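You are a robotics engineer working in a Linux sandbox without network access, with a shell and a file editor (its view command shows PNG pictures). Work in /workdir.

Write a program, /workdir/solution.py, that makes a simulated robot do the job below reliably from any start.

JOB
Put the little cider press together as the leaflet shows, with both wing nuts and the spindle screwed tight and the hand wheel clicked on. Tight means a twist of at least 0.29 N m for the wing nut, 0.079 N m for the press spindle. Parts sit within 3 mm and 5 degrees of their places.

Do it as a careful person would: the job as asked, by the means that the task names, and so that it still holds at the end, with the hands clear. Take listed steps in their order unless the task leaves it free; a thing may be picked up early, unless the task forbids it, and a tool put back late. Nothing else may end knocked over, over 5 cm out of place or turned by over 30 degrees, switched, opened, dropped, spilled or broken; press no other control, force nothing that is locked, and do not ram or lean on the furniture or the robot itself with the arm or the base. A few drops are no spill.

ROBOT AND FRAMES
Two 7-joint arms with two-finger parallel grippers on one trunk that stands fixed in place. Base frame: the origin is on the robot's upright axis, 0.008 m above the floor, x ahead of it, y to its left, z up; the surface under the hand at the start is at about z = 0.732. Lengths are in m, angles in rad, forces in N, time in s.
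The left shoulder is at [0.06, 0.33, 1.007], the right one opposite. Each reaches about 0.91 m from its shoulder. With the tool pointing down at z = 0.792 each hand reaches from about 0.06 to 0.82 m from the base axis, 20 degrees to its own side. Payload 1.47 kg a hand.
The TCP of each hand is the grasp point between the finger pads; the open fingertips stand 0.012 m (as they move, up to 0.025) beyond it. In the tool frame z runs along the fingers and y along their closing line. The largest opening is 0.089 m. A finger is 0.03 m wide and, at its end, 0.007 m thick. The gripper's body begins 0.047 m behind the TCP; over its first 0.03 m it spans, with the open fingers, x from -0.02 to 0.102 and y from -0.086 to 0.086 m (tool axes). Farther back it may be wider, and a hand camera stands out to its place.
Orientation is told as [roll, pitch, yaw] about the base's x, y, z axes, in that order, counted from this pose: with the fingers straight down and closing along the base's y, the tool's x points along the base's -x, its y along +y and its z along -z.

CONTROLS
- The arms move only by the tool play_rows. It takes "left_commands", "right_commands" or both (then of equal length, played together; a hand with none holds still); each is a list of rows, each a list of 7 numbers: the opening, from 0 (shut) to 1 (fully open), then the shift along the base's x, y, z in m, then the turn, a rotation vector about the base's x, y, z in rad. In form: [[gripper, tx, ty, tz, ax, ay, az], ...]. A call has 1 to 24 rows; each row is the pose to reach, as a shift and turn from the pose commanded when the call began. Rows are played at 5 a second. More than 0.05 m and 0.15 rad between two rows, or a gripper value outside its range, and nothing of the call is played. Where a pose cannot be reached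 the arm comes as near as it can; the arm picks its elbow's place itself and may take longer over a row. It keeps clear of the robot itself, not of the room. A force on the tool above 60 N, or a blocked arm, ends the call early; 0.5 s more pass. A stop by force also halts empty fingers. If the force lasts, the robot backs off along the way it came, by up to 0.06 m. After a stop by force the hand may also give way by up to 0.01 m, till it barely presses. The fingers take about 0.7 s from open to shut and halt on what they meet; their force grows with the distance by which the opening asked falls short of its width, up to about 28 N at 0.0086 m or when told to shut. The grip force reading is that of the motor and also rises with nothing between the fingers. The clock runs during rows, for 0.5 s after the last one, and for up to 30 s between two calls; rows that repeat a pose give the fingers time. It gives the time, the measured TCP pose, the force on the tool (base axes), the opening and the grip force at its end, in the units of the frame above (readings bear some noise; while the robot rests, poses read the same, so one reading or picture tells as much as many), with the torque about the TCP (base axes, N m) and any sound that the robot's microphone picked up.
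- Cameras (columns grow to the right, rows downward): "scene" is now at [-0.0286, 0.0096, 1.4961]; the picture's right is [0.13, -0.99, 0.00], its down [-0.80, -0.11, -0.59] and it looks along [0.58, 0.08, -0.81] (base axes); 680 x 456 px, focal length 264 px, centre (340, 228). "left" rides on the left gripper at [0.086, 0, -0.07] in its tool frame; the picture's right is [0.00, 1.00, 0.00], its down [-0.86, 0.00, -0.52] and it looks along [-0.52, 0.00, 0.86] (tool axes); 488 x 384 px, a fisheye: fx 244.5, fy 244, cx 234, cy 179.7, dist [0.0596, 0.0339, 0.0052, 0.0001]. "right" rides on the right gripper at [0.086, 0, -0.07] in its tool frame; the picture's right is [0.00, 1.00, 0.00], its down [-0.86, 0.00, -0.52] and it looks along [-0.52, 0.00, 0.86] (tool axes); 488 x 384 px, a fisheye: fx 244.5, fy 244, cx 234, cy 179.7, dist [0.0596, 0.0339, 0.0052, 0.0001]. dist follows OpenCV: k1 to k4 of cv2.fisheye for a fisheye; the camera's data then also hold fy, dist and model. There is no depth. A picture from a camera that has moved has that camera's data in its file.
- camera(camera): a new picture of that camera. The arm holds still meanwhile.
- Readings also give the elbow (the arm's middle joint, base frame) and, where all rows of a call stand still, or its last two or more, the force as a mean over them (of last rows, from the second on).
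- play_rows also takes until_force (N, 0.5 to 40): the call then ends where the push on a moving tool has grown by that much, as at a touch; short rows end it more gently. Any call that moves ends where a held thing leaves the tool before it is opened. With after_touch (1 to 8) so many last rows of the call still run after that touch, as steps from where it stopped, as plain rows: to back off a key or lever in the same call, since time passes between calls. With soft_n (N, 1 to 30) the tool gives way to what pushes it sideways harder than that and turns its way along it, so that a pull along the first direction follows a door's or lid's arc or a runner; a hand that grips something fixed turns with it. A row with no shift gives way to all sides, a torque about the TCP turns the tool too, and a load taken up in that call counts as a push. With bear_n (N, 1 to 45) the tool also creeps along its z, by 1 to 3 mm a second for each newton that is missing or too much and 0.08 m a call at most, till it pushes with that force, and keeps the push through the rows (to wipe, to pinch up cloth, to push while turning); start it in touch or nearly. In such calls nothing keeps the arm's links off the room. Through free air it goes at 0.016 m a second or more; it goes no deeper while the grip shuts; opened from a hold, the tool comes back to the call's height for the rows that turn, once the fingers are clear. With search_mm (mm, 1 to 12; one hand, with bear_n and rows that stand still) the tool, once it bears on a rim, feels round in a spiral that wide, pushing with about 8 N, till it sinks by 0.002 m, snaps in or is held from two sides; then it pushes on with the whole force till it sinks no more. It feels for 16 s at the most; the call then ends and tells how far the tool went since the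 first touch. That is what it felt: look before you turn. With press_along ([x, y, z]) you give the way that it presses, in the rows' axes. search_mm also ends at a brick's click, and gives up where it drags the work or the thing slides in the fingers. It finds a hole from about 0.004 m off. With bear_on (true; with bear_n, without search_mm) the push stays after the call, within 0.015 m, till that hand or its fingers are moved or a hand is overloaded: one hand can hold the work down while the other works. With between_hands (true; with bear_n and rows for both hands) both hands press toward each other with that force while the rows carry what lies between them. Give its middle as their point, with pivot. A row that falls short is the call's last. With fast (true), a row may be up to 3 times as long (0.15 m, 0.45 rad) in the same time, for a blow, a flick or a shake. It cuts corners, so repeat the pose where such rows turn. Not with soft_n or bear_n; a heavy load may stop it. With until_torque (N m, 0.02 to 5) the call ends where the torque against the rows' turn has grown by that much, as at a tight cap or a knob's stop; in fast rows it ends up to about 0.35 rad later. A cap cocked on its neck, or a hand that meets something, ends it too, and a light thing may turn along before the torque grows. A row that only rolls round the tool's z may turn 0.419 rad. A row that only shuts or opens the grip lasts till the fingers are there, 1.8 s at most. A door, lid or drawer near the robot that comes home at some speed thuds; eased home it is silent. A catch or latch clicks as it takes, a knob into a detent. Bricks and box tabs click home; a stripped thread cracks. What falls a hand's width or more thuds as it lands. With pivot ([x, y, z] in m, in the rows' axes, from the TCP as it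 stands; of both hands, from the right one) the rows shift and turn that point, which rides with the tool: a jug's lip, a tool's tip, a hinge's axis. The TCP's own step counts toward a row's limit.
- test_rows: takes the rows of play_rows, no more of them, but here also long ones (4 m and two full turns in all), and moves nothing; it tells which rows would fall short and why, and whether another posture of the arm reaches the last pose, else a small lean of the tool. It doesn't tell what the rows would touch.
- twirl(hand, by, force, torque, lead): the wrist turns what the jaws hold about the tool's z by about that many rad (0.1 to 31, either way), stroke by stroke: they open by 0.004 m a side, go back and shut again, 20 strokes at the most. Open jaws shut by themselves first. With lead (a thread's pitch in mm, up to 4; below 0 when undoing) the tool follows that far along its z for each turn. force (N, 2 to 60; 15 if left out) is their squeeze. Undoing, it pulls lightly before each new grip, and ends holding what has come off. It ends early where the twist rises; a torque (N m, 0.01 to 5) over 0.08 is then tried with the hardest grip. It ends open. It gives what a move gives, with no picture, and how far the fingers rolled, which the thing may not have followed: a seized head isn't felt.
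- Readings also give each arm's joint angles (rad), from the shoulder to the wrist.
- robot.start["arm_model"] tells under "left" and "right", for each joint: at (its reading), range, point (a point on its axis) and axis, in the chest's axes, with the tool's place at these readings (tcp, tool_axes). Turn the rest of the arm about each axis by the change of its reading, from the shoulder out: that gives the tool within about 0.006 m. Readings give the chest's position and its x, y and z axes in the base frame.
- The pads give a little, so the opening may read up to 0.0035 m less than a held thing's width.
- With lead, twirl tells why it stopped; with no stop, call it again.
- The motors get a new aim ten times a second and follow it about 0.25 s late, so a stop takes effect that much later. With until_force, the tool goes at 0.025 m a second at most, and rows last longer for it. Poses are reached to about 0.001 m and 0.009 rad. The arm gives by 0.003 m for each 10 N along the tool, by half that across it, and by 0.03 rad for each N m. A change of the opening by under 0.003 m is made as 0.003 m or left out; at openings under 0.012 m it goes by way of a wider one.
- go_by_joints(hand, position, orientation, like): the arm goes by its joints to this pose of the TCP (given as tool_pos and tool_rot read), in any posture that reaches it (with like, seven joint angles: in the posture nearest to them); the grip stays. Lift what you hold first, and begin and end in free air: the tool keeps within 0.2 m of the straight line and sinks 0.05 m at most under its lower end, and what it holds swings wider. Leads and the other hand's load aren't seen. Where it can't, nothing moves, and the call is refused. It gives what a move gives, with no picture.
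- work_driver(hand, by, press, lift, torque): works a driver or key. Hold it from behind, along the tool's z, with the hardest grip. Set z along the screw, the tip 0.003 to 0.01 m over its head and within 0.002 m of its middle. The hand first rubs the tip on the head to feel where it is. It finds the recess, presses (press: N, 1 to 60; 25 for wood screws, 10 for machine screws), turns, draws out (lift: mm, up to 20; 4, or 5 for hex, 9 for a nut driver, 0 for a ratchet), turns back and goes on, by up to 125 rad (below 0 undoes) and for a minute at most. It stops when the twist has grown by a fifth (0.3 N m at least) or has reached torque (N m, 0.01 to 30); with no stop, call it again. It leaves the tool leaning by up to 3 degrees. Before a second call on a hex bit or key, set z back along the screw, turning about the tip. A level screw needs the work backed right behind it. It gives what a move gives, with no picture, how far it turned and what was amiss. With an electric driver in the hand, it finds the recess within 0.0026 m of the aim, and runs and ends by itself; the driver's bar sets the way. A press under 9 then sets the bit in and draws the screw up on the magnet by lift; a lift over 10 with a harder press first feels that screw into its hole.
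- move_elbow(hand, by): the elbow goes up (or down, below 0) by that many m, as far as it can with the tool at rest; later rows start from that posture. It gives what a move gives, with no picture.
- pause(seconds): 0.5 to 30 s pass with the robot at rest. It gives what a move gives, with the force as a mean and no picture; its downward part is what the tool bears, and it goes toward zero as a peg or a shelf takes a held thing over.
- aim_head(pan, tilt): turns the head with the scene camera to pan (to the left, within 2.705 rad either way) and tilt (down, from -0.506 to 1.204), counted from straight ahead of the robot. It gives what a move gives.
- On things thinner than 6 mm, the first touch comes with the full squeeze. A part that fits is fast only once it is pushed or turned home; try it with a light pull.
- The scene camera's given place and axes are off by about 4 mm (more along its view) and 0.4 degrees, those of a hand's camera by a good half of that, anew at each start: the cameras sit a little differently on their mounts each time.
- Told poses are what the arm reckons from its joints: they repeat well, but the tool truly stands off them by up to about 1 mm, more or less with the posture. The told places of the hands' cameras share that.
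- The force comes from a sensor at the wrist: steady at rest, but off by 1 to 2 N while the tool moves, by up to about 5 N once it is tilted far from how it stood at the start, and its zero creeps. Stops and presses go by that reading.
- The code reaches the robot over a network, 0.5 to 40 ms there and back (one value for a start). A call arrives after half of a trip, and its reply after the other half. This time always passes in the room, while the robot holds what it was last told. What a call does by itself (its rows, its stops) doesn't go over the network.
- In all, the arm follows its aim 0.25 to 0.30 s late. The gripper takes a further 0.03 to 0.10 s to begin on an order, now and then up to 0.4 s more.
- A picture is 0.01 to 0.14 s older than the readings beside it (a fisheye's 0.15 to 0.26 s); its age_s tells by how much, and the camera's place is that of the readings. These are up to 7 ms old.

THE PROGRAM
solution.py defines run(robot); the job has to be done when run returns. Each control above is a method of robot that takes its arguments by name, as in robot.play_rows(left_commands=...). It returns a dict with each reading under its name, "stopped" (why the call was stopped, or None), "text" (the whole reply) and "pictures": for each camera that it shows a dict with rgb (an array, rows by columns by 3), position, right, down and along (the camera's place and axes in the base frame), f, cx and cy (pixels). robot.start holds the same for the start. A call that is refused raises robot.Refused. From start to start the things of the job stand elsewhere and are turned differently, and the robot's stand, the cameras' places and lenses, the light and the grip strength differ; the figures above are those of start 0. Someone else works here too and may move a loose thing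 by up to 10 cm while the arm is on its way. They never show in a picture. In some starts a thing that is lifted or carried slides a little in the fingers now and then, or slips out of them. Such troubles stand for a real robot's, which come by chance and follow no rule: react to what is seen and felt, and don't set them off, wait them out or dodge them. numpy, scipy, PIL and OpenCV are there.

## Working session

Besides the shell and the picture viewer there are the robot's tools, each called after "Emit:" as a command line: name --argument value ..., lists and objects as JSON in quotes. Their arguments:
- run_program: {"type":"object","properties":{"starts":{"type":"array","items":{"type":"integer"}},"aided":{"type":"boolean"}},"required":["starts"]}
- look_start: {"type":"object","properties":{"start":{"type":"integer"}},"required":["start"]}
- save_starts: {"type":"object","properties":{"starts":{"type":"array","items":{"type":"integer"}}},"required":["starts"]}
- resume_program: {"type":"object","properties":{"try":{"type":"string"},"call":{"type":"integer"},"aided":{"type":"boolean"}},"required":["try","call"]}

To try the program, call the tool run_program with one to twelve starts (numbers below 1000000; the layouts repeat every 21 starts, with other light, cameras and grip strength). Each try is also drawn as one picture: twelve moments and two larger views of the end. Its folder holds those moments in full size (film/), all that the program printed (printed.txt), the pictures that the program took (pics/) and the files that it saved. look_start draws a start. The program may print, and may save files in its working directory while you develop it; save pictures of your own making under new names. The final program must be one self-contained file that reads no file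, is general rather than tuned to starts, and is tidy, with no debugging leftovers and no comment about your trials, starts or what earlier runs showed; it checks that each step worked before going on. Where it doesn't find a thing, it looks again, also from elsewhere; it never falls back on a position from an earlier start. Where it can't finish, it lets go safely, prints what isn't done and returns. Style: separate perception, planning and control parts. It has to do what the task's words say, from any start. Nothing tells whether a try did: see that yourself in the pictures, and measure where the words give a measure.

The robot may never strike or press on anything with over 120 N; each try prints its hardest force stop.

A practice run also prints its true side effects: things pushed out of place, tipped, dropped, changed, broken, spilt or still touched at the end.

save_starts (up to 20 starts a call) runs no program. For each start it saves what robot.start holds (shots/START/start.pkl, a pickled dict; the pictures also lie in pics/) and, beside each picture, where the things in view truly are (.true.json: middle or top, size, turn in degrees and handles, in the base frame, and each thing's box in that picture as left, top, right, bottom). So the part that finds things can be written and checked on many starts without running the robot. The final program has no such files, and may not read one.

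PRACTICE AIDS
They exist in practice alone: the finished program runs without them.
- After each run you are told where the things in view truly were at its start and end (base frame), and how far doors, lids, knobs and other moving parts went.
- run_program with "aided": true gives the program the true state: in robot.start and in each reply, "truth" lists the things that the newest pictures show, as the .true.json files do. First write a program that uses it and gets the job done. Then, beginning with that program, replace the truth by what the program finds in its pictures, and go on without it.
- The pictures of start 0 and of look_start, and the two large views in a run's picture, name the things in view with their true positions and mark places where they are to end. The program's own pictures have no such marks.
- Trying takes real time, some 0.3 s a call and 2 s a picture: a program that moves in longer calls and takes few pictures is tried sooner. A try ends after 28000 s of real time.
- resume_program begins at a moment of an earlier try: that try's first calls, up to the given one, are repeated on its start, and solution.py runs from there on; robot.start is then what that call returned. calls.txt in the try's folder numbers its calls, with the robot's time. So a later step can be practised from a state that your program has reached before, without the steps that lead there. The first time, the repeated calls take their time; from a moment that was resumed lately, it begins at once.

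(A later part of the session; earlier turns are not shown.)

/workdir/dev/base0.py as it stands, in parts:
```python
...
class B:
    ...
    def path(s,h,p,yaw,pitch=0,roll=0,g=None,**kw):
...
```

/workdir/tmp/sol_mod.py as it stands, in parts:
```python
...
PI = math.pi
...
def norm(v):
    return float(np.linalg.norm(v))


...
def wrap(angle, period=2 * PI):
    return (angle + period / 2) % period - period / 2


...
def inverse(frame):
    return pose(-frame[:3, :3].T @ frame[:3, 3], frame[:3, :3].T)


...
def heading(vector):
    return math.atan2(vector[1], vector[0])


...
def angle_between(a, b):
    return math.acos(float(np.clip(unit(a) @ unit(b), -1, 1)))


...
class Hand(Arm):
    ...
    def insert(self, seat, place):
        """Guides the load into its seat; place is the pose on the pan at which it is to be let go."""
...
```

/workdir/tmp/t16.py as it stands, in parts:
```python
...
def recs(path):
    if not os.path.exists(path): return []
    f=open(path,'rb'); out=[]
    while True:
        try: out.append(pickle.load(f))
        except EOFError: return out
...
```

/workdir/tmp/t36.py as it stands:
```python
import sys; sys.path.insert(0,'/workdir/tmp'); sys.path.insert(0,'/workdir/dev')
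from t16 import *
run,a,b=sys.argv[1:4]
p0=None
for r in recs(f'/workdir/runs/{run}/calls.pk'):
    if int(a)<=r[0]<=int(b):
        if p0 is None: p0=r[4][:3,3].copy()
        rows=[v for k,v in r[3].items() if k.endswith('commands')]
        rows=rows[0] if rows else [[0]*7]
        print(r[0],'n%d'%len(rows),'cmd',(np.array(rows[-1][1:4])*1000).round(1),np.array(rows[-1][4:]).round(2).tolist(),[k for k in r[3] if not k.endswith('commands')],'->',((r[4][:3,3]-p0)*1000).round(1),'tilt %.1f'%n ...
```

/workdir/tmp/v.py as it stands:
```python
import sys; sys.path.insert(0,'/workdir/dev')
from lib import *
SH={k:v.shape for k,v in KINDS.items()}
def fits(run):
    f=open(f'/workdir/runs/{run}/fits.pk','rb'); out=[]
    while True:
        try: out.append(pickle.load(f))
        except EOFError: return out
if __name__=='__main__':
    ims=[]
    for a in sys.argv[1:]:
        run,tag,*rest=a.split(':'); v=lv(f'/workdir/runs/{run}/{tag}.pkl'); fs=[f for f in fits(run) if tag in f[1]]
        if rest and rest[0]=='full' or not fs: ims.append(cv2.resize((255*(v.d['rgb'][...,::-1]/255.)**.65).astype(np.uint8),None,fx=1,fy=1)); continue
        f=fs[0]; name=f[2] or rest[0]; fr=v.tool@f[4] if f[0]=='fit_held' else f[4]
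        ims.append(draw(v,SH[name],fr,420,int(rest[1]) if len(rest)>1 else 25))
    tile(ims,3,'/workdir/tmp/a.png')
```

View /workdir/tmp/a.png

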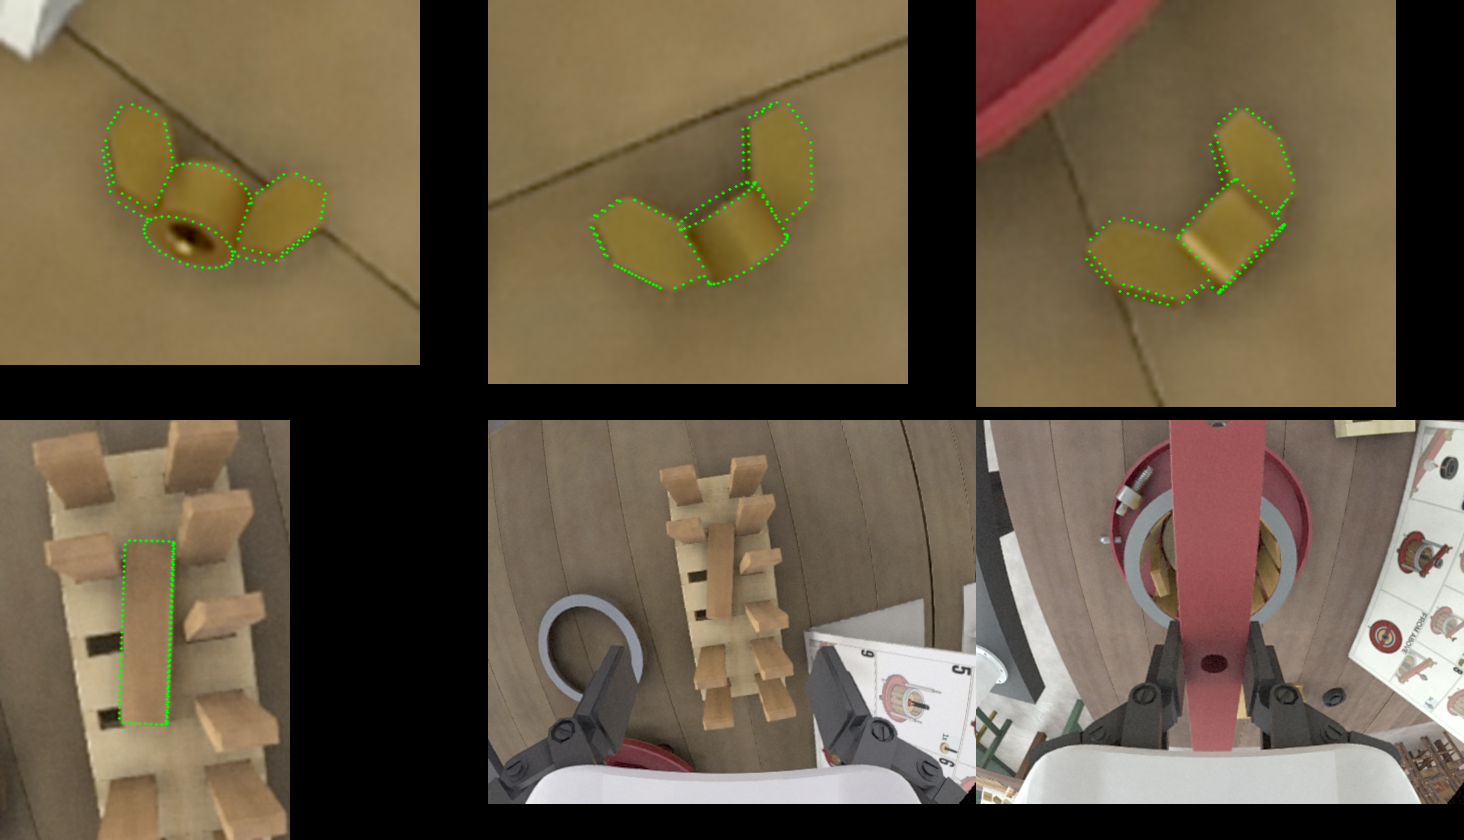

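```bash
cd /workdir && sed -n 265,300p runs/048_start160/printed.txt | cut -c1-190; cat src/70_control.py | sed -n 60,124p; grep -n "def hand_points" -B2 -A32 src/*.py | cut -d- -f3-
```

```text
   #745 elbow r 0.01
   find_press  sup 0.51 n 2939 at [491.6  36.  747.1] d [ 0.2 -0.7  0.9] [0.  0.  0.1]
   fit_resting board v0743r v0747r v0749r sup 0.80 n 697 at [ 808.9 -238.4  747.4] d [ 0.4 -0.7 -0.1] [0. 0. 0.]
   fit_resting wheel v0749r v0741r v0747r sup 0.78 n 747 at [ 530.6 -205.   745.6] d [ 0.2 -0.3  0.2] [0.3 0.2 0. ]
   fit_resting spindle v0747r v0743r sup 0.57 n 351 at [ 849.3 -136.2  760.2] d [ 0.5 -0.6 -0.7] [0.6 0.3 0.7]
== #756 mounting the spindle t=1528 real=1735
   fit_closely spindle v0761r v0765r sup 0.53 n 347 at [ 847.7 -136.6  759.1] d [-1.  -0.9 -1.8] [ 1.2  0.6 -1. ]
   fit_resting spindle v0769r sup 0.59 n 177 at [ 847.7 -136.6  758.8] d [-0.1  0.1 -0.3] [-0.5 -0.3  1.1]
   #772 lower 5N left 0.1 dxy [ 0.  -0.4] F [ 0.4 -0.8 -0.3]
   #773 shut 31.5 F [ 0.4 -1.1  2.2] tilt 43
   fit_held  v0778r sup 0.60 n 150 at [ 1.1  4.  22.9] d [-0.3 -0.   0.6] [-0.  -0.2  0. ]
   #779 lower 4N left -2.0 dxy [1.  0.5] F [ 0.3 -0.8 -0.4]
   #781 set down at [ 480.  -300.   760.4]
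   fit_closely spindle v0785r v0789r sup 0.46 n 349 at [ 479.4 -298.9  761. ] d [-1.6  0.5  0.6] [ 1.1 -0.   0. ]
   #791 elbow r -0.10
   fit_resting spindle v0795r sup 0.42 n 158 at [ 479.9 -298.9  760.8] d [ 0.5  0.  -0.1] [-1.6 -0.   1.2]
   #797 lower 5N left -0.3 dxy [ 0.4 -0.1] F [-0.3 -0.4 -0.4]
   #798 shut 28.3 F [ 0.1 -0.5 -0.5] tilt 17
   fit_held  v0801r sup 0.50 n 100 at [-7.2  0.1 18.9] d [-1.2  0.2  1.2] [-0.  -1.3  0. ]
   fit_press  v0801r sup 0.62 n 119 at [492.1  35.5 746. ] d [ 0.5 -0.5 -0.1] [ 0.  0. -0.]
   #804 lower 5N left 23.9 dxy [ 1.1 -0.6] F [-0.5 -3.5 -0.3]
   #808 lower 5N left 21.4 dxy [ 0.6 -0. ] F [ 0.  -0.9  0.6]
   #811 lower 5N left 21.7 dxy [ 0.1 -0. ] F [ 0.5 -0.6  0.2]
   #815 lower 5N left 23.6 dxy [ 0.3 -0.3] F [ 2.2 -3.  -1.3]
   #819 lower 5N left 24.7 dxy [0.9 0.4] F [ 1.4 -3.  -0.4]
   #823 lower 5N left 27.4 dxy [ 0.6 -0.1] F [ 0.9 -3.6 -0.6]
   #827 lower 5N left 29.1 dxy [0.4 0.2] F [ 0.  -3.   0.7]
   fit_held  v0829r sup 0.53 n 100 at [-7.4 -0.  18.3] d [-1.4  0.1  0.6] [-0.  -0.9 -0.1]
   fit_press  v0829r sup 0.53 n 126 at [493.4  34.1 746. ] d [ 1.3 -1.4 -0.1] [ 0.   0.  -0.2]
   #833 lower 5N left 22.3 dxy [ 4.1 -7.6] F [ 0.4 -0.4  0.4]
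   #837 lower 5N left 21.0 dxy [ 0.8 -0.7] F [ 1.1 -1.   0.8]
   #841 lower 5N left 21.0 dxy [ 0.2 -0.1] F [ 0.4 -1.   1.3]
   #844 lower 5N left 21.4 dxy [ 0.6 -0.6] F [ 1.6 -2.5  0.9]
   #848 lower 5N left 21.1 dxy [-0.9  0.6] F [0.4 1.  1.2]
   #851 lower 5N left 21.3 dxy [0.6 0.9] F [ 0.8 -0.8  1. ]
   #855 lower 5N left 22.7 dxy [ 0.7 -0.5] F [ 1.  -0.7  0.7]

    def play(self, poses, **options):
        """Runs through the poses and returns the last reply; a stop ends the run early."""
        grip = float(np.clip(self.asked / FULL_OPENING, 0, 1))
        reference = self.pose
        for first in range(0, len(poses), 24):
            chunk = poses[first:first + 24]
            rows = [[grip, *map(float, difference(reference, goal))] for goal in chunk]
            reply = self.call("play_rows", **{f"{self.side}_commands": rows}, **options)
            reference = chunk[-1]
            if reply["stopped"]:
                break
        self.settled = len(poses) > 1 and np.allclose(poses[-1], poses[-2]) and not reply["stopped"]
        return reply

    def move(self, goal, step=0.04, angle=0.13, **options):
        return self.play(straight(self.pose, goal, step, angle), **options)

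    def twist(self, angle, sink=0.0, hold=0, **options):
        """Turns the tool clockwise about the upright while it sinks, then holds it for so many rows."""
        count = math.ceil(abs(angle) / 0.148)
        poses = [nudged(self.pose, np.array([0, 0, -sink, 0, 0, -angle]) * (i + 1) / count) for i in range(count)]
        return self.play(poses + poses[-1:] * hold, **options)

    def rest(self, rows=2, **options):
        return self.play([self.pose] * rows, **options)

    def grip(self, opening):
        """Asks for an opening, waits for the fingers and returns the opening that they reached."""
        self.asked = opening
        self.rest(4)
        return self.opening

    def settle_at(self, goal, point=(0, 0, 0), tolerance=0.4 * MM):
        """Closes in on the goal until the given point of the tool is there as exactly as the arm allows."""
        for _ in range(3):
            miss = carry(goal, point) - carry(self.pose, point)
            if norm(miss * (1, 1, 0.5)) < tolerance and norm(difference(self.pose, goal)[3:]) < 0.012:
                break
            self.play(straight(self.pose, goal, 0.02) + [goal])

    def ease_off(self, unloaded):
        """Gives way to whatever pushes the tool sideways beyond the unloaded reading."""
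        for _ in range(3):
            push = (self.force - unloaded) * (1, 1, 0)
            if norm(push) > 1.5:
                self.play([moved(self.pose, 0.3 * MM * unit(push) + 0.15 * MM * push)] * 3)

    def raise_elbow(self):
        """Swings the elbow back up, in steps so small that the tool hardly leaves its place."""
        for _ in range(5):
            change = wrap(self.kinematics.postures([self.pose])[0][0] - self.joints)
            posture = self.joints + change * 0.6 / max(0.6, abs(change[2]))
            if abs(change[2]) < 0.2 or abs(posture[6]) > ROLL_LIMIT:
                break
            self.call("go_by_joints", hand=self.side, position=self._reading("tool_pos"),
                      orientation=self._reading("tool_rot"), like=posture.tolist())

    def look(self):
        if not self.settled:
            self.rest(2)
        picture = self.call("camera", camera=self.side)["pictures"][self.side]
        return View(picture, self.correction, self.pose, self.opening)



@functools.lru_cache(maxsize=64)
src/62_routes.py:65:def hand_points(opening):
    """Points all over the hand, in the tool frame; they lie closest on the fingers."""
    points = []
    for index, (low, high) in enumerate(hand_boxes(opening)):
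        spacing = 6 * MM if index < 8 else 11 * MM if low[2] > -0.2 else 25 * MM
        axes = [np.linspace(a, b, math.ceil((b - a) / spacing) + 1) for a, b in zip(low, high)]
        grid = np.stack(np.meshgrid(*axes), -1).reshape(-1, 3)
        points.append(grid[np.sum((grid == low) | (grid == high), axis=1) >= 2 - (grid[:, 2] == high[2])])
    return np.vstack(points)


def straight(start, end, step=0.04, angle=0.13):
    """Poses along the straight way from start to end, without the start itself."""
    twist = difference(start, end)
    count = max(1, math.ceil(max(norm(twist[:3]) / step, norm(twist[3:]) / angle)))
    return [nudged(start, twist * (i + 1) / count) for i in range(count)]


def tilt_and_yaw(frame):
    """Splits a tool's orientation into a level turn vector and the yaw that it has when hanging straight."""
    upright = aligned(frame, -Z)
    return difference(upright, frame)[3:], heading(-upright[:3, 0])


def sweep(start, end, spin):
    """Poses from start to end, without the start, on which the tool yaws by the given angle."""
    (tilt, yaw), (last_tilt, _) = tilt_and_yaw(start), tilt_and_yaw(end)
    way = end[:3, 3] - start[:3, 3]
    count = max(1, math.ceil(max(norm(way) / 0.035, math.hypot(spin, norm(last_tilt - tilt)) / 0.125)))
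    return [nudged(tool_pose(start[:3, 3], yaw + spin * t), np.concatenate([way * t, tilt + (last_tilt - tilt) * t]))
            for t in np.arange(1, count + 1) / count]
```

```bash
cd /workdir && cat src/60_kinematics.py; sed -n 1,140p src/62_routes.py
```

```text
# ======================================================================================
# Planning
# ======================================================================================

class Kinematics:
    """Foresees the joint angles of one arm, taking its elbow to stay above the line from shoulder to wrist."""

    def __init__(self, start, side):
        model = start["arm_model"][side]
        chest = pose(start["chest position"], np.array(start["chest axes"]).T)
        self.reference = np.array(model["at"])
        self.limits = np.array(model["range"])
        self.points = carry(chest, model["point"])
        self.axes = unit(np.array(model["axis"]) @ chest[:3, :3].T)
        self.tool = rigid(chest @ pose(model["tcp"], np.array(model["tool_axes"]).T))
        self.shoulder = self.points[0]
        self.roll_sense = np.sign(self.axes[6] @ self.tool[:3, 2])
        self.dead_ends = []
        self.twists = np.zeros((7, 4, 4))
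        self.twists[:, :3, :3] = np.cross(np.eye(3), self.axes[:, None])
        self.twists[:, :3, 3] = np.cross(self.points, self.axes)

    def _forward(self, angles):
        """Tool poses and joint axes (points and directions) for a list of postures."""
        turned, twists = (angles - self.reference).T[..., None, None], self.twists[:, None]
        links = SAME + np.sin(turned) * twists + (1 - np.cos(turned)) * (twists @ twists)
        frames = np.array(list(itertools.accumulate(links, np.matmul)))
        points = np.einsum("jnab,jb->nja", frames[..., :3, :3], self.points) + frames[..., :3, 3].transpose(1, 0, 2)
        return frames[-1] @ self.tool, points, np.einsum("jnab,jb->nja", frames[..., :3, :3], self.axes)

    def postures(self, goals):
        """Joint angles for a list of tool poses, and the ease of each.

        That is by about how many rad the arm stays clear of a joint's limit, a stretch and the other arm's column.
        """
        goals = np.asarray(goals)
        wrists = goals[:, :3, 3] - 0.24 * goals[:, :3, 2] - self.shoulder
        angles = np.tile([0.0, 0.1, 0.0, 1.7, 0.0, 1.2, 0.0], (len(goals), 1))
        angles[:, 0] = np.arctan2(wrists[:, 1], wrists[:, 0]) * np.sign(self.axes[0, 2])
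        frames, _, axes = self._forward(angles)
        angles[:, 6] = np.arctan2(np.sum(np.cross(frames[:, :3, 0], goals[:, :3, 0]) * axes[:, 6], 1),
                                  np.sum(frames[:, :3, 0] * goals[:, :3, 0], 1))
        joints = [0, 1, 3, 4, 5, 6]
        for _ in range(16):
            frames, points, axes = self._forward(angles)
            turns = Rotation.from_matrix(goals[:, :3, :3] @ frames[:, :3, :3].transpose(0, 2, 1)).as_rotvec()
            errors = np.hstack([goals[:, :3, 3] - frames[:, :3, 3], 0.3 * turns])
            if np.abs(errors).max() < 1e-4:
                break
            effects = np.concatenate([np.cross(axes, frames[:, None, :3, 3] - points), 0.3 * axes], 2)[:, joints]
            step = np.linalg.solve(effects @ effects.transpose(0, 2, 1) + 1e-4 * np.eye(6),
                                   effects @ errors[..., None])[..., 0]
            angles[:, joints] += step * np.minimum(1, 0.5 / np.maximum(np.abs(step).max(1, keepdims=True), 1e-9))
            angles[:, 3] = np.maximum(angles[:, 3], 0.45)
        angles[:, 6] = wrap(angles[:, 6])
        apart = np.linalg.norm(points[:, 4:, :2] - self.shoulder[:2] * (1, -1), axis=2).min(1)
        ease = np.min([(angles - self.limits[:, 0]).min(1) - 0.15, (self.limits[:, 1] - angles).min(1) - 0.15,
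                       angles[:, 3] - 0.58, angles[:, 5] - 0.22, 2.1 - np.abs(angles[:, 4]),
                       10 * (apart - 0.172)], axis=0)
        return angles, np.where(np.abs(errors).max(1) < 1e-3, ease, -1.0)

    def ease(self, goals):
        """The ease at each tool pose; there is none close to where the arm has fallen short before."""
        if not len(goals):
            return np.zeros(0)
        ease = self.postures(goals)[1]
        for dead_end in self.dead_ends:
            ease[np.abs((goals - dead_end) / (0.2, 0.2, 0.2, 0.03)).max((1, 2)) < 1] = -1.0
        return ease

    def roll_at(self, goal):
        return self.postures([goal])[0][0, 6]

    def follows(self, path, roll):
        """Tells whether the arm, its last joint now at roll, can run through the poses within its limits."""
        angles, ease = self.postures(path)
        rolls = np.unwrap(angles[:, 6])
        rolls += 2 * PI * round((roll - rolls[0]) / (2 * PI))
        easy = ease > np.clip(ease[0] - 0.02, -0.14, 0)
        begins = np.argmax(easy)
        return bool(begins < 10 and easy[begins:].all() and abs(rolls[-1]) < PI
                    and np.abs(np.diff(angles[begins:, :6], axis=0)).max(initial=0) < 0.8)

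    def within_reach(self, path):
        """The poses, each drawn level toward or away from the shoulder as far as the arm needs it."""
        path = np.array(path)
        wrists = (path[:, :3, 3] - 0.24 * path[:, :3, 2] - self.shoulder) * (1, 1, 0)
        inward = unit(wrists) * np.sign(0.45 - np.linalg.norm(wrists, axis=1, keepdims=True))
        hard = np.arange(len(path))
        for step in (0.005, 0.01, 0.015, 0.02, 0.03, 0.04, 0.06):
            hard = hard[self.ease(path[hard]) <= 0]
            path[hard, :3, 3] += inward[hard] * step
        return list(path)


class Relief:
    """A height map of the things on the table, to keep the hand and its load clear of them."""

    CELL, CORNER, SIZE = 1.5 * MM, np.array([0.1, -0.8]), (660, 1140)
    MARGINS = np.array([0, 1.5, 3, 4.5, 7.5, 12, 18]) * MM

    def __init__(self, table, placed):
        self.table = table
        heights = np.full(self.SIZE, table, np.float32)
        upright, sloping = [], []
        for shape, frame in placed:
            (upright if frame[2, 2] > 0.99 else sloping).extend(carry(frame, hull) for hull in shape.hulls)
        for hull in sorted(upright, key=lambda points: points[:, 2].max()):
            cells = np.round((hull[:, :2] - self.CORNER) / self.CELL * 16).astype(np.int32)
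            cv2.fillConvexPoly(heights, cv2.convexHull(cells[:, ::-1].copy()), float(hull[:, 2].max()), shift=4)
        for hull in sloping:
            np.maximum.at(heights.ravel(), *self._roof(hull))
        kernels = itertools.cycle(cv2.getStructuringElement(kind, (3, 3)) for kind in (cv2.MORPH_RECT, cv2.MORPH_CROSS))
        layers = [heights]
        for steps in np.round(np.diff(self.MARGINS) / self.CELL).astype(int):
            for _ in range(steps):
                heights = cv2.dilate(heights, next(kernels))
            layers.append(heights)
        self.layers = np.array(layers).reshape(len(layers), -1)

    def _cells(self, places):
        cells = np.clip(np.round((places[..., :2] - self.CORNER) / self.CELL).astype(int), 0, np.array(self.SIZE) - 1)
        return cells[..., 0] * self.SIZE[1] + cells[..., 1]

    def _roof(self, hull):
        """The cells under a convex body, and the height of its upper side over each."""
        faces, (low, high) = ConvexHull(hull).equations, (hull.min(0), hull.max(0))
        first = np.floor((low[:2] - self.CORNER) / self.CELL) * self.CELL + self.CORNER
        lines = [np.arange(start, end + self.CELL, self.CELL) for start, end in zip(first, high)]
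        places = np.array(list(itertools.product(*lines)))
        slack = self.CELL / 2 * np.linalg.norm(faces[:, :2], axis=1) - places @ faces[:, :2].T - faces[:, 3]
        bounds, upward = slack / np.maximum(np.abs(faces[:, 2]), 1e-6), faces[:, 2] > 0
        roof, floor = bounds[:, upward].min(1), -bounds[:, ~upward].min(1)
        return self._cells(places[roof > floor]), np.minimum(roof[roof > floor], high[2])

    def heights(self, places):
        return self.layers[0, self._cells(places)]

    def _undercut(self):
        kernel = cv2.getStructuringElement(cv2.MORPH_ELLIPSE, (19, 19))
        return cv2.erode(self.layers[0].reshape(self.SIZE), kernel).ravel()

    def floors(self, places):
        """The least heights at which anything may lie at the places, if it reaches in under a rim."""
        return self._undercut[self._cells(places)]

    def room(self, poses, points, headroom=0.5 * MM):
        """For each pose the sideways gap between its points and all they don't clear; negative on a hit."""
        poses = np.asarray(poses, np.float32)
        places = points.astype(np.float32) @ poses[:, :3, :3].transpose(0, 2, 1) + poses[:, None, :3, 3]
        cells, heights = self._cells(places), places[..., 2] - headroom
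        which, point = np.nonzero(heights < self.layers[-1][cells])
        passed = np.full(len(poses), len(self.MARGINS))
        np.minimum.at(passed, which, np.sum(heights[which, point] >= self.layers[:, cells[which, point]], axis=0))
        return np.concatenate([[-1.0], self.MARGINS])[passed]


@functools.lru_cache(maxsize=64)
def hand_points(opening):
    """Points all over the hand, in the tool frame; they lie closest on the fingers."""
    points = []
    for index, (low, high) in enumerate(hand_boxes(opening)):
        spacing = 6 * MM if index < 8 else 11 * MM if low[2] > -0.2 else 25 * MM
        axes = [np.linspace(a, b, math.ceil((b - a) / spacing) + 1) for a, b in zip(low, high)]
        grid = np.stack(np.meshgrid(*axes), -1).reshape(-1, 3)
        points.append(grid[np.sum((grid == low) | (grid == high), axis=1) >= 2 - (grid[:, 2] == high[2])])
    return np.vstack(points)


def straight(start, end, step=0.04, angle=0.13):
    """Poses along the straight way from start to end, without the start itself."""
    twist = difference(start, end)
    count = max(1, math.ceil(max(norm(twist[:3]) / step, norm(twist[3:]) / angle)))
    return [nudged(start, twist * (i + 1) / count) for i in range(count)]


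def tilt_and_yaw(frame):
    """Splits a tool's orientation into a level turn vector and the yaw that it has when hanging straight."""
    upright = aligned(frame, -Z)
    return difference(upright, frame)[3:], heading(-upright[:3, 0])


def sweep(start, end, spin):
    """Poses from start to end, without the start, on which the tool yaws by the given angle."""
    (tilt, yaw), (last_tilt, _) = tilt_and_yaw(start), tilt_and_yaw(end)
    way = end[:3, 3] - start[:3, 3]
    count = max(1, math.ceil(max(norm(way) / 0.035, math.hypot(spin, norm(last_tilt - tilt)) / 0.125)))
    return [nudged(tool_pose(start[:3, 3], yaw + spin * t), np.concatenate([way * t, tilt + (last_tilt - tilt) * t]))
            for t in np.arange(1, count + 1) / count]


def halved(path):
    """The poses with one more halfway between each two."""
    return [frame for start, end in zip(path, path[1:]) for frame in (nudged(start, difference(start, end) / 2), end)]


def above(frame, other):
    """Tells whether two poses differ only in their height."""
    return np.abs(raised(frame, other[2, 3] - frame[2, 3]) - other).max() < 1e-4


def lowest(frame, points):
    return float((points @ frame[2, :3]).min() + frame[2, 3])


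CRUISE = 0.13


def plan_route(kinematics, relief, start, roll, goal, points):
    """A way up, across and down from start to goal, on which the points keep clear of everything.

    Where the arm can, it crosses higher than any loose thing stands.
    """
    spin = wrap(tilt_and_yaw(goal)[1] - tilt_and_yaw(start)[1])
    level = max(start[2, 3], goal[2, 3])
    cruise = relief.table + CRUISE + max(frame[2, 3] - lowest(frame, points) for frame in (start, goal))
    heights = [None, *np.arange(level, 1.25, 0.02)]
    lofty = heights if cruise < level else np.arange(cruise, 1.25, 0.02)
    for margin, headroom, choice in ((17 * MM, 18 * MM, lofty), (17 * MM, 18 * MM, heights), (4 * MM, 8 * MM, heights)):
        for height, angle in itertools.product(choice, (spin, spin - math.copysign(2 * PI, spin))):
            first, last = (frame if height is None else raised(frame, height - frame[2, 3]) for frame in (start, goal))
            across = [first] + sweep(first, last, angle)
            if relief.room(across, points, headroom).min() < margin:
                continue
            between = kinematics.within_reach(straight(start, first) + across + straight(last, goal)[:-1])
            corners = [start, *between, goal]
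            path = [frame for a, b in zip(corners, corners[1:]) for frame in straight(a, b, 0.045, 0.14)]
            aside = [frame for frame in halved(path) if not (above(frame, start) or above(frame, goal))]
            if (kinematics.follows([start] + path, roll)
                    and (not aside or relief.room(aside, points, headroom).min() >= margin)):
                return path
    raise Shortfall("no free way leads there")
```

```bash
cd /workdir && python3 tmp/t36.py 048_start160 802 838 | cut -c1-170; ls runs | sed 's/_start.*//' | uniq -c | tail -22 | tr '\n' ' '; cat tmp/t16.py | head -20
```

```text
802 n2 cmd [ 0.3 -1.3 -7.5] [0.03, 0.0, 0.0] [] -> [0. 0. 0.] tilt 74.6 F [ 0.2 -1.4  0.4] Tz -3 w 28.3 j [-0.01, 1.32, 1.45, -2.26] 
803 n2 cmd [ 0.2 -0.  -0.8] [0.0, 0.0, 0.0] [] -> [ 0.2  0.  -1. ] tilt 74.5 F [-0.1 -2.8  0.3] Tz -9 w 28.3 j [-0.01, 1.32, 1.46, -2.26] 
804 n14 cmd [ -0.   -0.  -19.8] [0.0, 0.0, -0.0] ['until_force'] -> [ 1.3 -0.6 -2.9] tilt 74.7 F [-0.5 -3.5 -0.3] Tz -16 w 28.3 j [-0.01, 1.32, 1.46, -2.26] stop
805 n2 cmd [-1.8 -0.6  3. ] [-0.0, -0.0, -0.0] [] -> [-1.1 -0.3  0.3] tilt 74.8 F [ 1.4 -2.2 -1.3] Tz 4 w 28.3 j [-0.01, 1.32, 1.46, -2.26] 
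806 n2 cmd [ 0.6 -0.9 -0.2] [-0.0, 0.0, -0.0] [] -> [-1.5 -0.5  0.3] tilt 74.8 F [ 0.6 -0.7 -1. ] Tz 5 w 28.3 j [-0.01, 1.33, 1.46, -2.26] 
807 n2 cmd [ 1.  -0.7 -0.2] [-0.0, -0.0, 0.0] [] -> [ 0.1 -1.4  0.3] tilt 74.7 F [ 0.7 -0.9 -0.8] Tz 6 w 28.3 j [-0.01, 1.32, 1.46, -2.26] 
808 n15 cmd [ -0.6   0.2 -21.1] [-0.0, 0.0, 0.0] ['until_force'] -> [ 0.1 -1.2 -5.4] tilt 74.4 F [ 0.  -0.9  0.6] Tz -3 w 28.3 j [-0.01, 1.32, 1.45, -2.27] stop
809 n2 cmd [0.7 0.  3. ] [0.0, 0.0, 0.0] [] -> [ 1.  -1.6 -3.1] tilt 74.4 F [ 0.7 -0.8 -0.9] Tz 7 w 28.3 j [-0.01, 1.32, 1.46, -2.26] 
810 n2 cmd [-0.2  0.4  0.7] [0.0, 0.0, 0.0] [] -> [ 0.8 -1.5 -2.4] tilt 74.9 F [ 0.5 -0.7 -1. ] Tz 5 w 28.3 j [-0.01, 1.32, 1.46, -2.27] 
811 n13 cmd [  0.    0.3 -18.4] [-0.0, -0.0, -0.0] ['until_force'] -> [ 0.9 -1.2 -5.1] tilt 74.7 F [ 0.5 -0.6  0.2] Tz 3 w 28.3 j [-0.01, 1.32, 1.45, -2.27] stop
812 n2 cmd [-2.   1.2  3. ] [-0.0, 0.0, 0.0] [] -> [-0.5 -1.2 -3.2] tilt 74.8 F [ 1.2 -3.2 -1.8] Tz -1 w 28.3 j [-0.01, 1.32, 1.46, -2.26] 
813 n2 cmd [-0.6  1.2  1.1] [0.0, -0.01, -0.0] [] -> [-1.3 -0.4 -1.5] tilt 74.6 F [ 2.2 -3.1 -1.7] Tz 9 w 28.3 j [-0.01, 1.32, 1.46, -2.27] 
814 n2 cmd [ 0.2  0.4 -0.6] [0.0, 0.0, -0.0] [] -> [-1.   0.  -1.6] tilt 74.5 F [ 1.1 -3.7 -1.5] Tz -4 w 28.3 j [-0.01, 1.32, 1.45, -2.26] 
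815 n13 cmd [ -0.1  -0.  -19.2] [0.0, 0.0, 0.0] ['until_force'] -> [-0.8 -0.3 -3.2] tilt 74.2 F [ 2.2 -3.  -1.3] Tz 10 w 28.3 j [-0.0, 1.32, 1.44, -2.28] stop
816 n2 cmd [2.3 0.3 3. ] [0.0, 0.01, 0.01] [] -> [ 0.   0.1 -1.1] tilt 75.0 F [-0.9 -5.3 -2.1] Tz -27 w 28.3 j [-0.0, 1.33, 1.46, -2.25] 
817 n2 cmd [ 1.5 -0.1  0.9] [-0.0, -0.02, 0.01] [] -> [ 2.   0.3 -0.4] tilt 74.7 F [-1.  -4.2 -1.4] Tz -25 w 28.3 j [-0.0, 1.32, 1.46, -2.26] 
818 n2 cmd [-0.5 -0.3  0.2] [-0.0, 0.0, -0.0] [] -> [ 1.8  0.3 -0.2] tilt 74.7 F [ 0.1 -3.4 -1.6] Tz -12 w 28.3 j [-0.0, 1.32, 1.46, -2.26] 
819 n14 cmd [ -0.3  -0.3 -20.6] [-0.0, 0.0, -0.01] ['until_force'] -> [ 2.4  0.4 -2.1] tilt 74.3 F [ 1.4 -3.  -0.4] Tz 2 w 28.3 j [-0.0, 1.32, 1.45, -2.26] stop
820 n2 cmd [-2.9  0.7  3. ] [0.0, 0.01, -0.0] [] -> [-0.2  0.1  0.9] tilt 74.9 F [ 2.7 -3.2 -1.6] Tz 12 w 28.3 j [-0.0, 1.32, 1.46, -2.26] 
821 n2 cmd [-0.3  1.   0. ] [-0.0, -0.0, -0.0] [] -> [-0.2  0.5  0.6] tilt 74.7 F [ 3.2 -4.3 -2. ] Tz 12 w 28.3 j [-0.0, 1.32, 1.45, -2.26] 
822 n2 cmd [-0.3  0.6  0.3] [-0.0, 0.0, -0.0] [] -> [0.1 0.8 1. ] tilt 74.6 F [ 2.9 -4.8 -2. ] Tz 7 w 28.3 j [-0.0, 1.32, 1.45, -2.25] 
823 n15 cmd [ -0.6   0.3 -21.8] [0.0, -0.01, 0.0] ['until_force'] -> [0.1 1.  0.6] tilt 74.3 F [ 0.9 -3.6 -0.6] Tz -4 w 28.3 j [0.0, 1.32, 1.44, -2.25] stop
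824 n2 cmd [0.7 0.1 3. ] [0.01, -0.0, 0.01] [] -> [-0.8  1.3  2.5] tilt 74.8 F [-0.6 -6.6 -1.3] Tz -31 w 28.3 j [0.0, 1.32, 1.46, -2.25] 
825 n2 cmd [ 1.6 -0.2  1.1] [-0.0, -0.0, 0.0] [] -> [0.3 1.5 3.5] tilt 74.7 F [-0.6 -4.7 -1.7] Tz -23 w 28.3 j [0.0, 1.32, 1.45, -2.25] 
826 n2 cmd [ 0.5 -0.4  0.1] [-0.0, 0.0, -0.0] [] -> [0.8 1.8 3.6] tilt 74.6 F [ 0.  -4.8 -2.2] Tz -18 w 28.3 j [0.0, 1.32, 1.45, -2.25] 
827 n17 cmd [  0.   -0.7 -24.4] [0.0, 0.0, 0.0] ['until_force'] -> [1.2 1.3 2.3] tilt 74.2 F [ 0.  -3.   0.7] Tz -9 w 28.3 j [0.0, 1.31, 1.45, -2.26] stop
828 n2 cmd [0.  0.  4.9] [0.0, 0.0, 0.0] [] -> [0.5 3.8 6.8] tilt 74.4 F [ 0.9 -0.8 -1. ] Tz 9 w 28.3 j [0.0, 1.31, 1.46, -2.25] 
830 n2 cmd [ 0.8 -4.5 -7.5] [-0.01, 0.01, -0.01] [] -> [0.5 2.6 4.1] tilt 73.7 F [0.2 3.5 6.3] Tz 20 w 28.3 j [0.0, 1.31, 1.44, -2.25] 
831 n2 cmd [ 0.8 -3.3 -4.8] [0.0, 0.01, -0.01] [] -> [0.7 1.8 3.8] tilt 73.6 F [ 0.2  8.5 12.5] Tz 46 w 28.3 j [0.0, 1.31, 1.44, -2.25] 
832 n2 cmd [ 0.6 -2.5 -4.5] [0.01, 0.01, -0.01] [] -> [ 5.3 -7.9 -4.4] tilt 75.6 F [ 1.2 -1.7  8.7] Tz 4 w 28.3 j [-0.0, 1.34, 1.46, -2.26] 
833 n13 cmd [ -4.    7.2 -16.3] [-0.02, -0.02, 0.02] ['until_force'] -> [ 5.4 -8.3 -4.4] tilt 75.6 F [ 0.4 -0.4  0.4] Tz 7 w 28.3 j [0.0, 1.33, 1.47, -2.26] stop
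834 n2 cmd [-4.8  8.7  3. ] [-0.02, -0.02, 0.02] [] -> [-0.7 -0.7 -1.9] tilt 74.1 F [ 0.6 -0.6 -1. ] Tz 6 w 28.3 j [0.01, 1.31, 1.45, -2.26] 
835 n2 cmd [1.3 1.1 0.5] [0.0, -0.0, -0.0] [] -> [ 1.1  0.3 -1.3] tilt 74.1 F [ 1.  -1.  -0.9] Tz 7 w 28.3 j [0.01, 1.32, 1.44, -2.25] 
836 n2 cmd [-0.5  0.1 -0.1] [0.0, -0.0, 0.0] [] -> [ 0.2  0.4 -1.2] tilt 74.1 F [ 0.5 -0.9 -0.5] Tz 3 w 28.3 j [0.01, 1.32, 1.44, -2.25] 
837 n14 cmd [  0.4  -0.  -19.5] [0.0, -0.0, 0.0] ['until_force'] -> [ 1.4 -0.3 -5.7] tilt 73.9 F [ 1.1 -1.   0.8] Tz 13 w 28.3 j [0.01, 1.31, 1.44, -2.26] stop
838 n2 cmd [-1.4 -0.5  3. ] [0.0, 0.01, 0.0] [] -> [-0.7 -0.8 -2.9] tilt 74.5 F [ 1.7 -2.3 -1.2] Tz 10 w 28.3 j [0.01, 1.31, 1.45, -2.26] 
      1 027       1 028       1 029       1 030       1 031      12 032       1 033       6 034       8 035       4 036       8 037       1 038       1 039       1 040      12 041      12 042       4 043       6 044       1 045       1 046      12 047      12 048 import sys; sys.path.insert(0,'/workdir/tmp'); sys.path.insert(0,'/workdir/dev')
from v import *
def recs(path):
    if not os.path.exists(path): return []
    f=open(path,'rb'); out=[]
    while True:
        try: out.append(pickle.load(f))
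        except EOFError: return out
def case(run,rec):
    tags,corner,name,haunts,(table,pan,mounted,things)=rec; L=Layout(); L.table,L.pan=table,pan
    mk=lambda n,f: Thing(KINDS[n],f,RACK if n=='rack' else None)
    L.mounted=[mk(*t) for t in mounted]; L.things=[mk(*t) for t in things]
    for p in L.mounted: p.seat = min((s for s in SEATS if s.name == p.name), key=lambda s: norm(s.frame[:3, 3] - p.position))
    t=mk(name,shift(*(corner+.18),.9)); t.lost=True; t.haunts=haunts; L.things.append(t)
    vs=[lv(f'/workdir/runs/{run}/{n}.pkl') for n in tags]
    known=[x.middle for x in L.things if x is not t]+[carry(pan,x.middle) for x in L.mounted]
    T=[x for n in tags for x in pickle.load(open(f'/workdir/runs/{run}/{n}.pkl','rb'))['truth'] if name in x['name']]
    T=max(T,key=lambda x:min(norm(x['centre']-k) for k in known)) if T else None
    return L,t,vs,corner,T
if __name__=='__main__':
```

```bash
cd /workdir && python3 tmp/v.py 048_start160:v0795r 048_start160:v0801r:spindle:50 048_start160:v0801r:full
```

```text
(no output)
```

View /workdir/tmp/a.png

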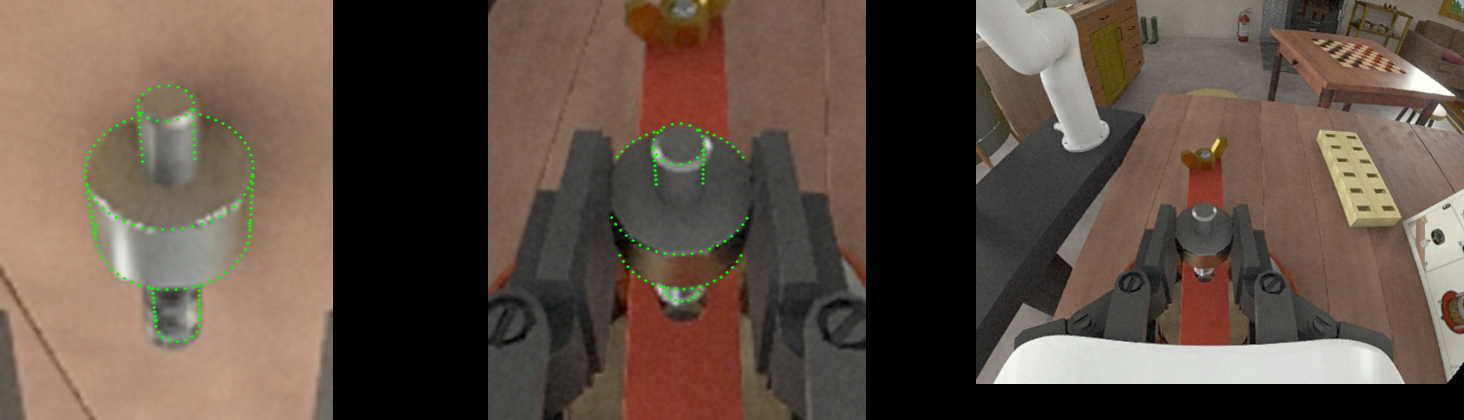

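```bash
cd /workdir && grep -n "def hand_boxes" -B12 -A24 src/*.py | cut -d- -f3- ; cat > tmp/t50.py <<'EOF'
import sys; sys.path.insert(0,'/workdir/tmp'); sys.path.insert(0,'/workdir/dev')
from t16 import *
import glob
# spindle insertions: hand heading against the beam, number of guarded lowers
for d in sorted(glob.glob('/workdir/runs/0[34]*')):
    R=recs(d+'/calls.pk'); F=recs(d+'/fits.pk')
    pans=[(int(f[1][0][1:5]),f[4]) for f in F if f[0]=='fit_press' and f[1] and f[1][0]!='?']
    L=[r for r in R if 'until_force' in r[3] and angle_between(r[4][:3,2],-Z)>0.9 and pans and r[4][2,3]<1.02 and r[4][2,3]>.92]
    out=[]
    for r in L:
        P=[p for n,p in pans if n<=r[0]]
        if not P: continue
        t=inverse(P[-1])@r[4]
        if norm(t[:2,3])<.035: out.append((r[0],round(np.degrees(wrap(heading(t[:3,2]),PI))),round(np.degrees(angle_between(t[:3,2],-Z)))))
    if out: print(d[14:],len(out),out[0],out[-1])
EOF
python3 tmp/t50.py
```

```text
# ======================================================================================
# Models of the hand and of the parts
# ======================================================================================

FULL_OPENING = 0.089


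def fingertip(opening):
    """How far the fingertips stand beyond the TCP; they swing out on an arc as the hand shuts."""
    return -0.0303 + math.sqrt(0.055 ** 2 - (opening / 2 - 0.009) ** 2)


src/30_models.py:13:def hand_boxes(opening):
    """Boxes (low corner, high corner) in the tool frame that cover the hand; the pads come first."""
    half, tip = opening / 2, fingertip(opening)
    knuckle = 0.056 + 0.72 * half
    finger = [((-0.015, half, tip - 0.044), (0.015, half + 0.007, tip)),
              ((-0.009, half + 0.007, tip - 0.044), (0.009, half + 0.014, tip - 0.009)),
              ((-0.014, half + 0.002, tip - 0.06), (0.014, half + 0.02, tip - 0.038)),
              ((-0.013, half + 0.006, tip - 0.08), (0.013, knuckle, tip - 0.052))]
    boxes = []
    for (x0, y0, z0), (x1, y1, z1) in finger:
        boxes += [((x0, y0, z0), (x1, y1, z1)), ((x0, -y1, z0), (x1, -y0, z1))]
    boxes += [((-0.022, -0.05, -0.062), (0.022, 0.05, -0.046)),
              ((-0.029, -0.053, -0.1), (0.029, 0.053, -0.062)),
              ((-0.04, -0.053, -0.18), (0.04, 0.053, -0.1)),
              ((-0.059, -0.018, -0.152), (-0.03, 0.018, -0.098)),
              ((-0.05, -0.05, -0.29), (0.05, 0.05, -0.18)),
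              ((0.03, -0.008, -0.13), (0.085, 0.008, -0.085)),
              ((0.072, -0.014, -0.102), (0.111, 0.014, -0.062))]
    return np.array(boxes)


@functools.lru_cache(maxsize=64)
def hand_shape(opening):
    """The hand as something that hides a part of its own camera's picture."""
    shape = Shape()
035_start46 1 (869, 75, 92) (869, 75, 92)
035_start47 1 (779, 75, 82) (779, 75, 82)
035_start48 1 (790, 75, 82) (790, 75, 82)
035_start51 1 (765, 75, 83) (765, 75, 83)
035_start52 1 (827, 74, 92) (827, 74, 92)
036_start39 1 (798, -1, 65) (798, -1, 65)
036_start49 1 (757, 75, 90) (757, 75, 90)
036_start50 1 (633, 75, 83) (633, 75, 83)
037_start55 1 (1135, 60, 91) (1135, 60, 91)
037_start59 2 (1141, 81, 83) (1143, 80, 82)
037_start65 1 (1330, 46, 67) (1330, 46, 67)
037_start70 1 (1294, 89, 69) (1294, 89, 69)
041_start114 1 (877, 75, 83) (877, 75, 83)
041_start115 1 (744, 75, 92) (744, 75, 92)
041_start116 1 (927, 15, 66) (927, 15, 66)
041_start117 1 (893, 15, 65) (893, 15, 65)
041_start118 1 (812, -15, 65) (812, -15, 65)
041_start119 1 (909, -15, 74) (909, -15, 74)
041_start120 1 (762, 75, 82) (762, 75, 82)
041_start121 6 (895, -75, 116) (1755, -74, 83)
041_start122 2 (773, 75, 83) (777, 75, 83)
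041_start123 1 (813, 60, 82) (813, 60, 82)
041_start124 1 (807, 75, 83) (807, 75, 83)
041_start125 3 (876, 75, 85) (884, 75, 85)
042_start105 1 (844, 75, 93) (844, 75, 93)
042_start106 1 (723, 75, 91) (723, 75, 91)
042_start107 1 (862, 75, 84) (862, 75, 84)
042_start108 1 (805, 0, 70) (805, 0, 70)
042_start109 1 (875, 75, 93) (875, 75, 93)
042_start110 16 (751, 0, 66) (812, 0, 66)
042_start111 2 (779, 75, 83) (782, 75, 83)
042_start112 1 (811, 75, 77) (811, 75, 77)
042_start113 1 (792, 74, 83) (792, 74, 83)
042_start126 1 (828, 75, 83) (828, 75, 83)
042_start127 15 (818, 75, 92) (871, 75, 91)
042_start128 1 (843, -15, 76) (843, -15, 76)
043_start105 1 (175, 60, 84) (175, 60, 84)
043_start107 1 (528, 60, 85) (528, 60, 85)
043_start116 1 (202, 15, 73) (202, 15, 73)
044_start105 3 (339, 60, 84) (459, -14, 66)
044_start107 3 (447, 60, 90) (581, 60, 90)
044_start110 2 (345, 60, 90) (540, 0, 67)
044_start112 1 (379, 60, 77) (379, 60, 77)
044_start116 3 (370, 15, 73) (481, -15, 67)
044_start117 3 (348, 15, 66) (489, -14, 65)
048_start150 21 (791, 0, 70) (863, 0, 71)
048_start151 1 (667, 15, 70) (667, 15, 70)
048_start152 4 (569, 60, 83) (1062, 1, 69)
048_start153 3 (821, 60, 83) (949, -59, 84)
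048_start154 1 (960, 60, 92) (960, 60, 92)
048_start157 1 (821, 75, 92) (821, 75, 92)
048_start158 1 (569, 14, 67) (569, 14, 67)
048_start159 1 (1413, 75, 83) (1413, 75, 83)
048_start160 21 (804, 0, 75) (882, 0, 75)
048_start161 3 (784, 60, 92) (925, 60, 84)
```

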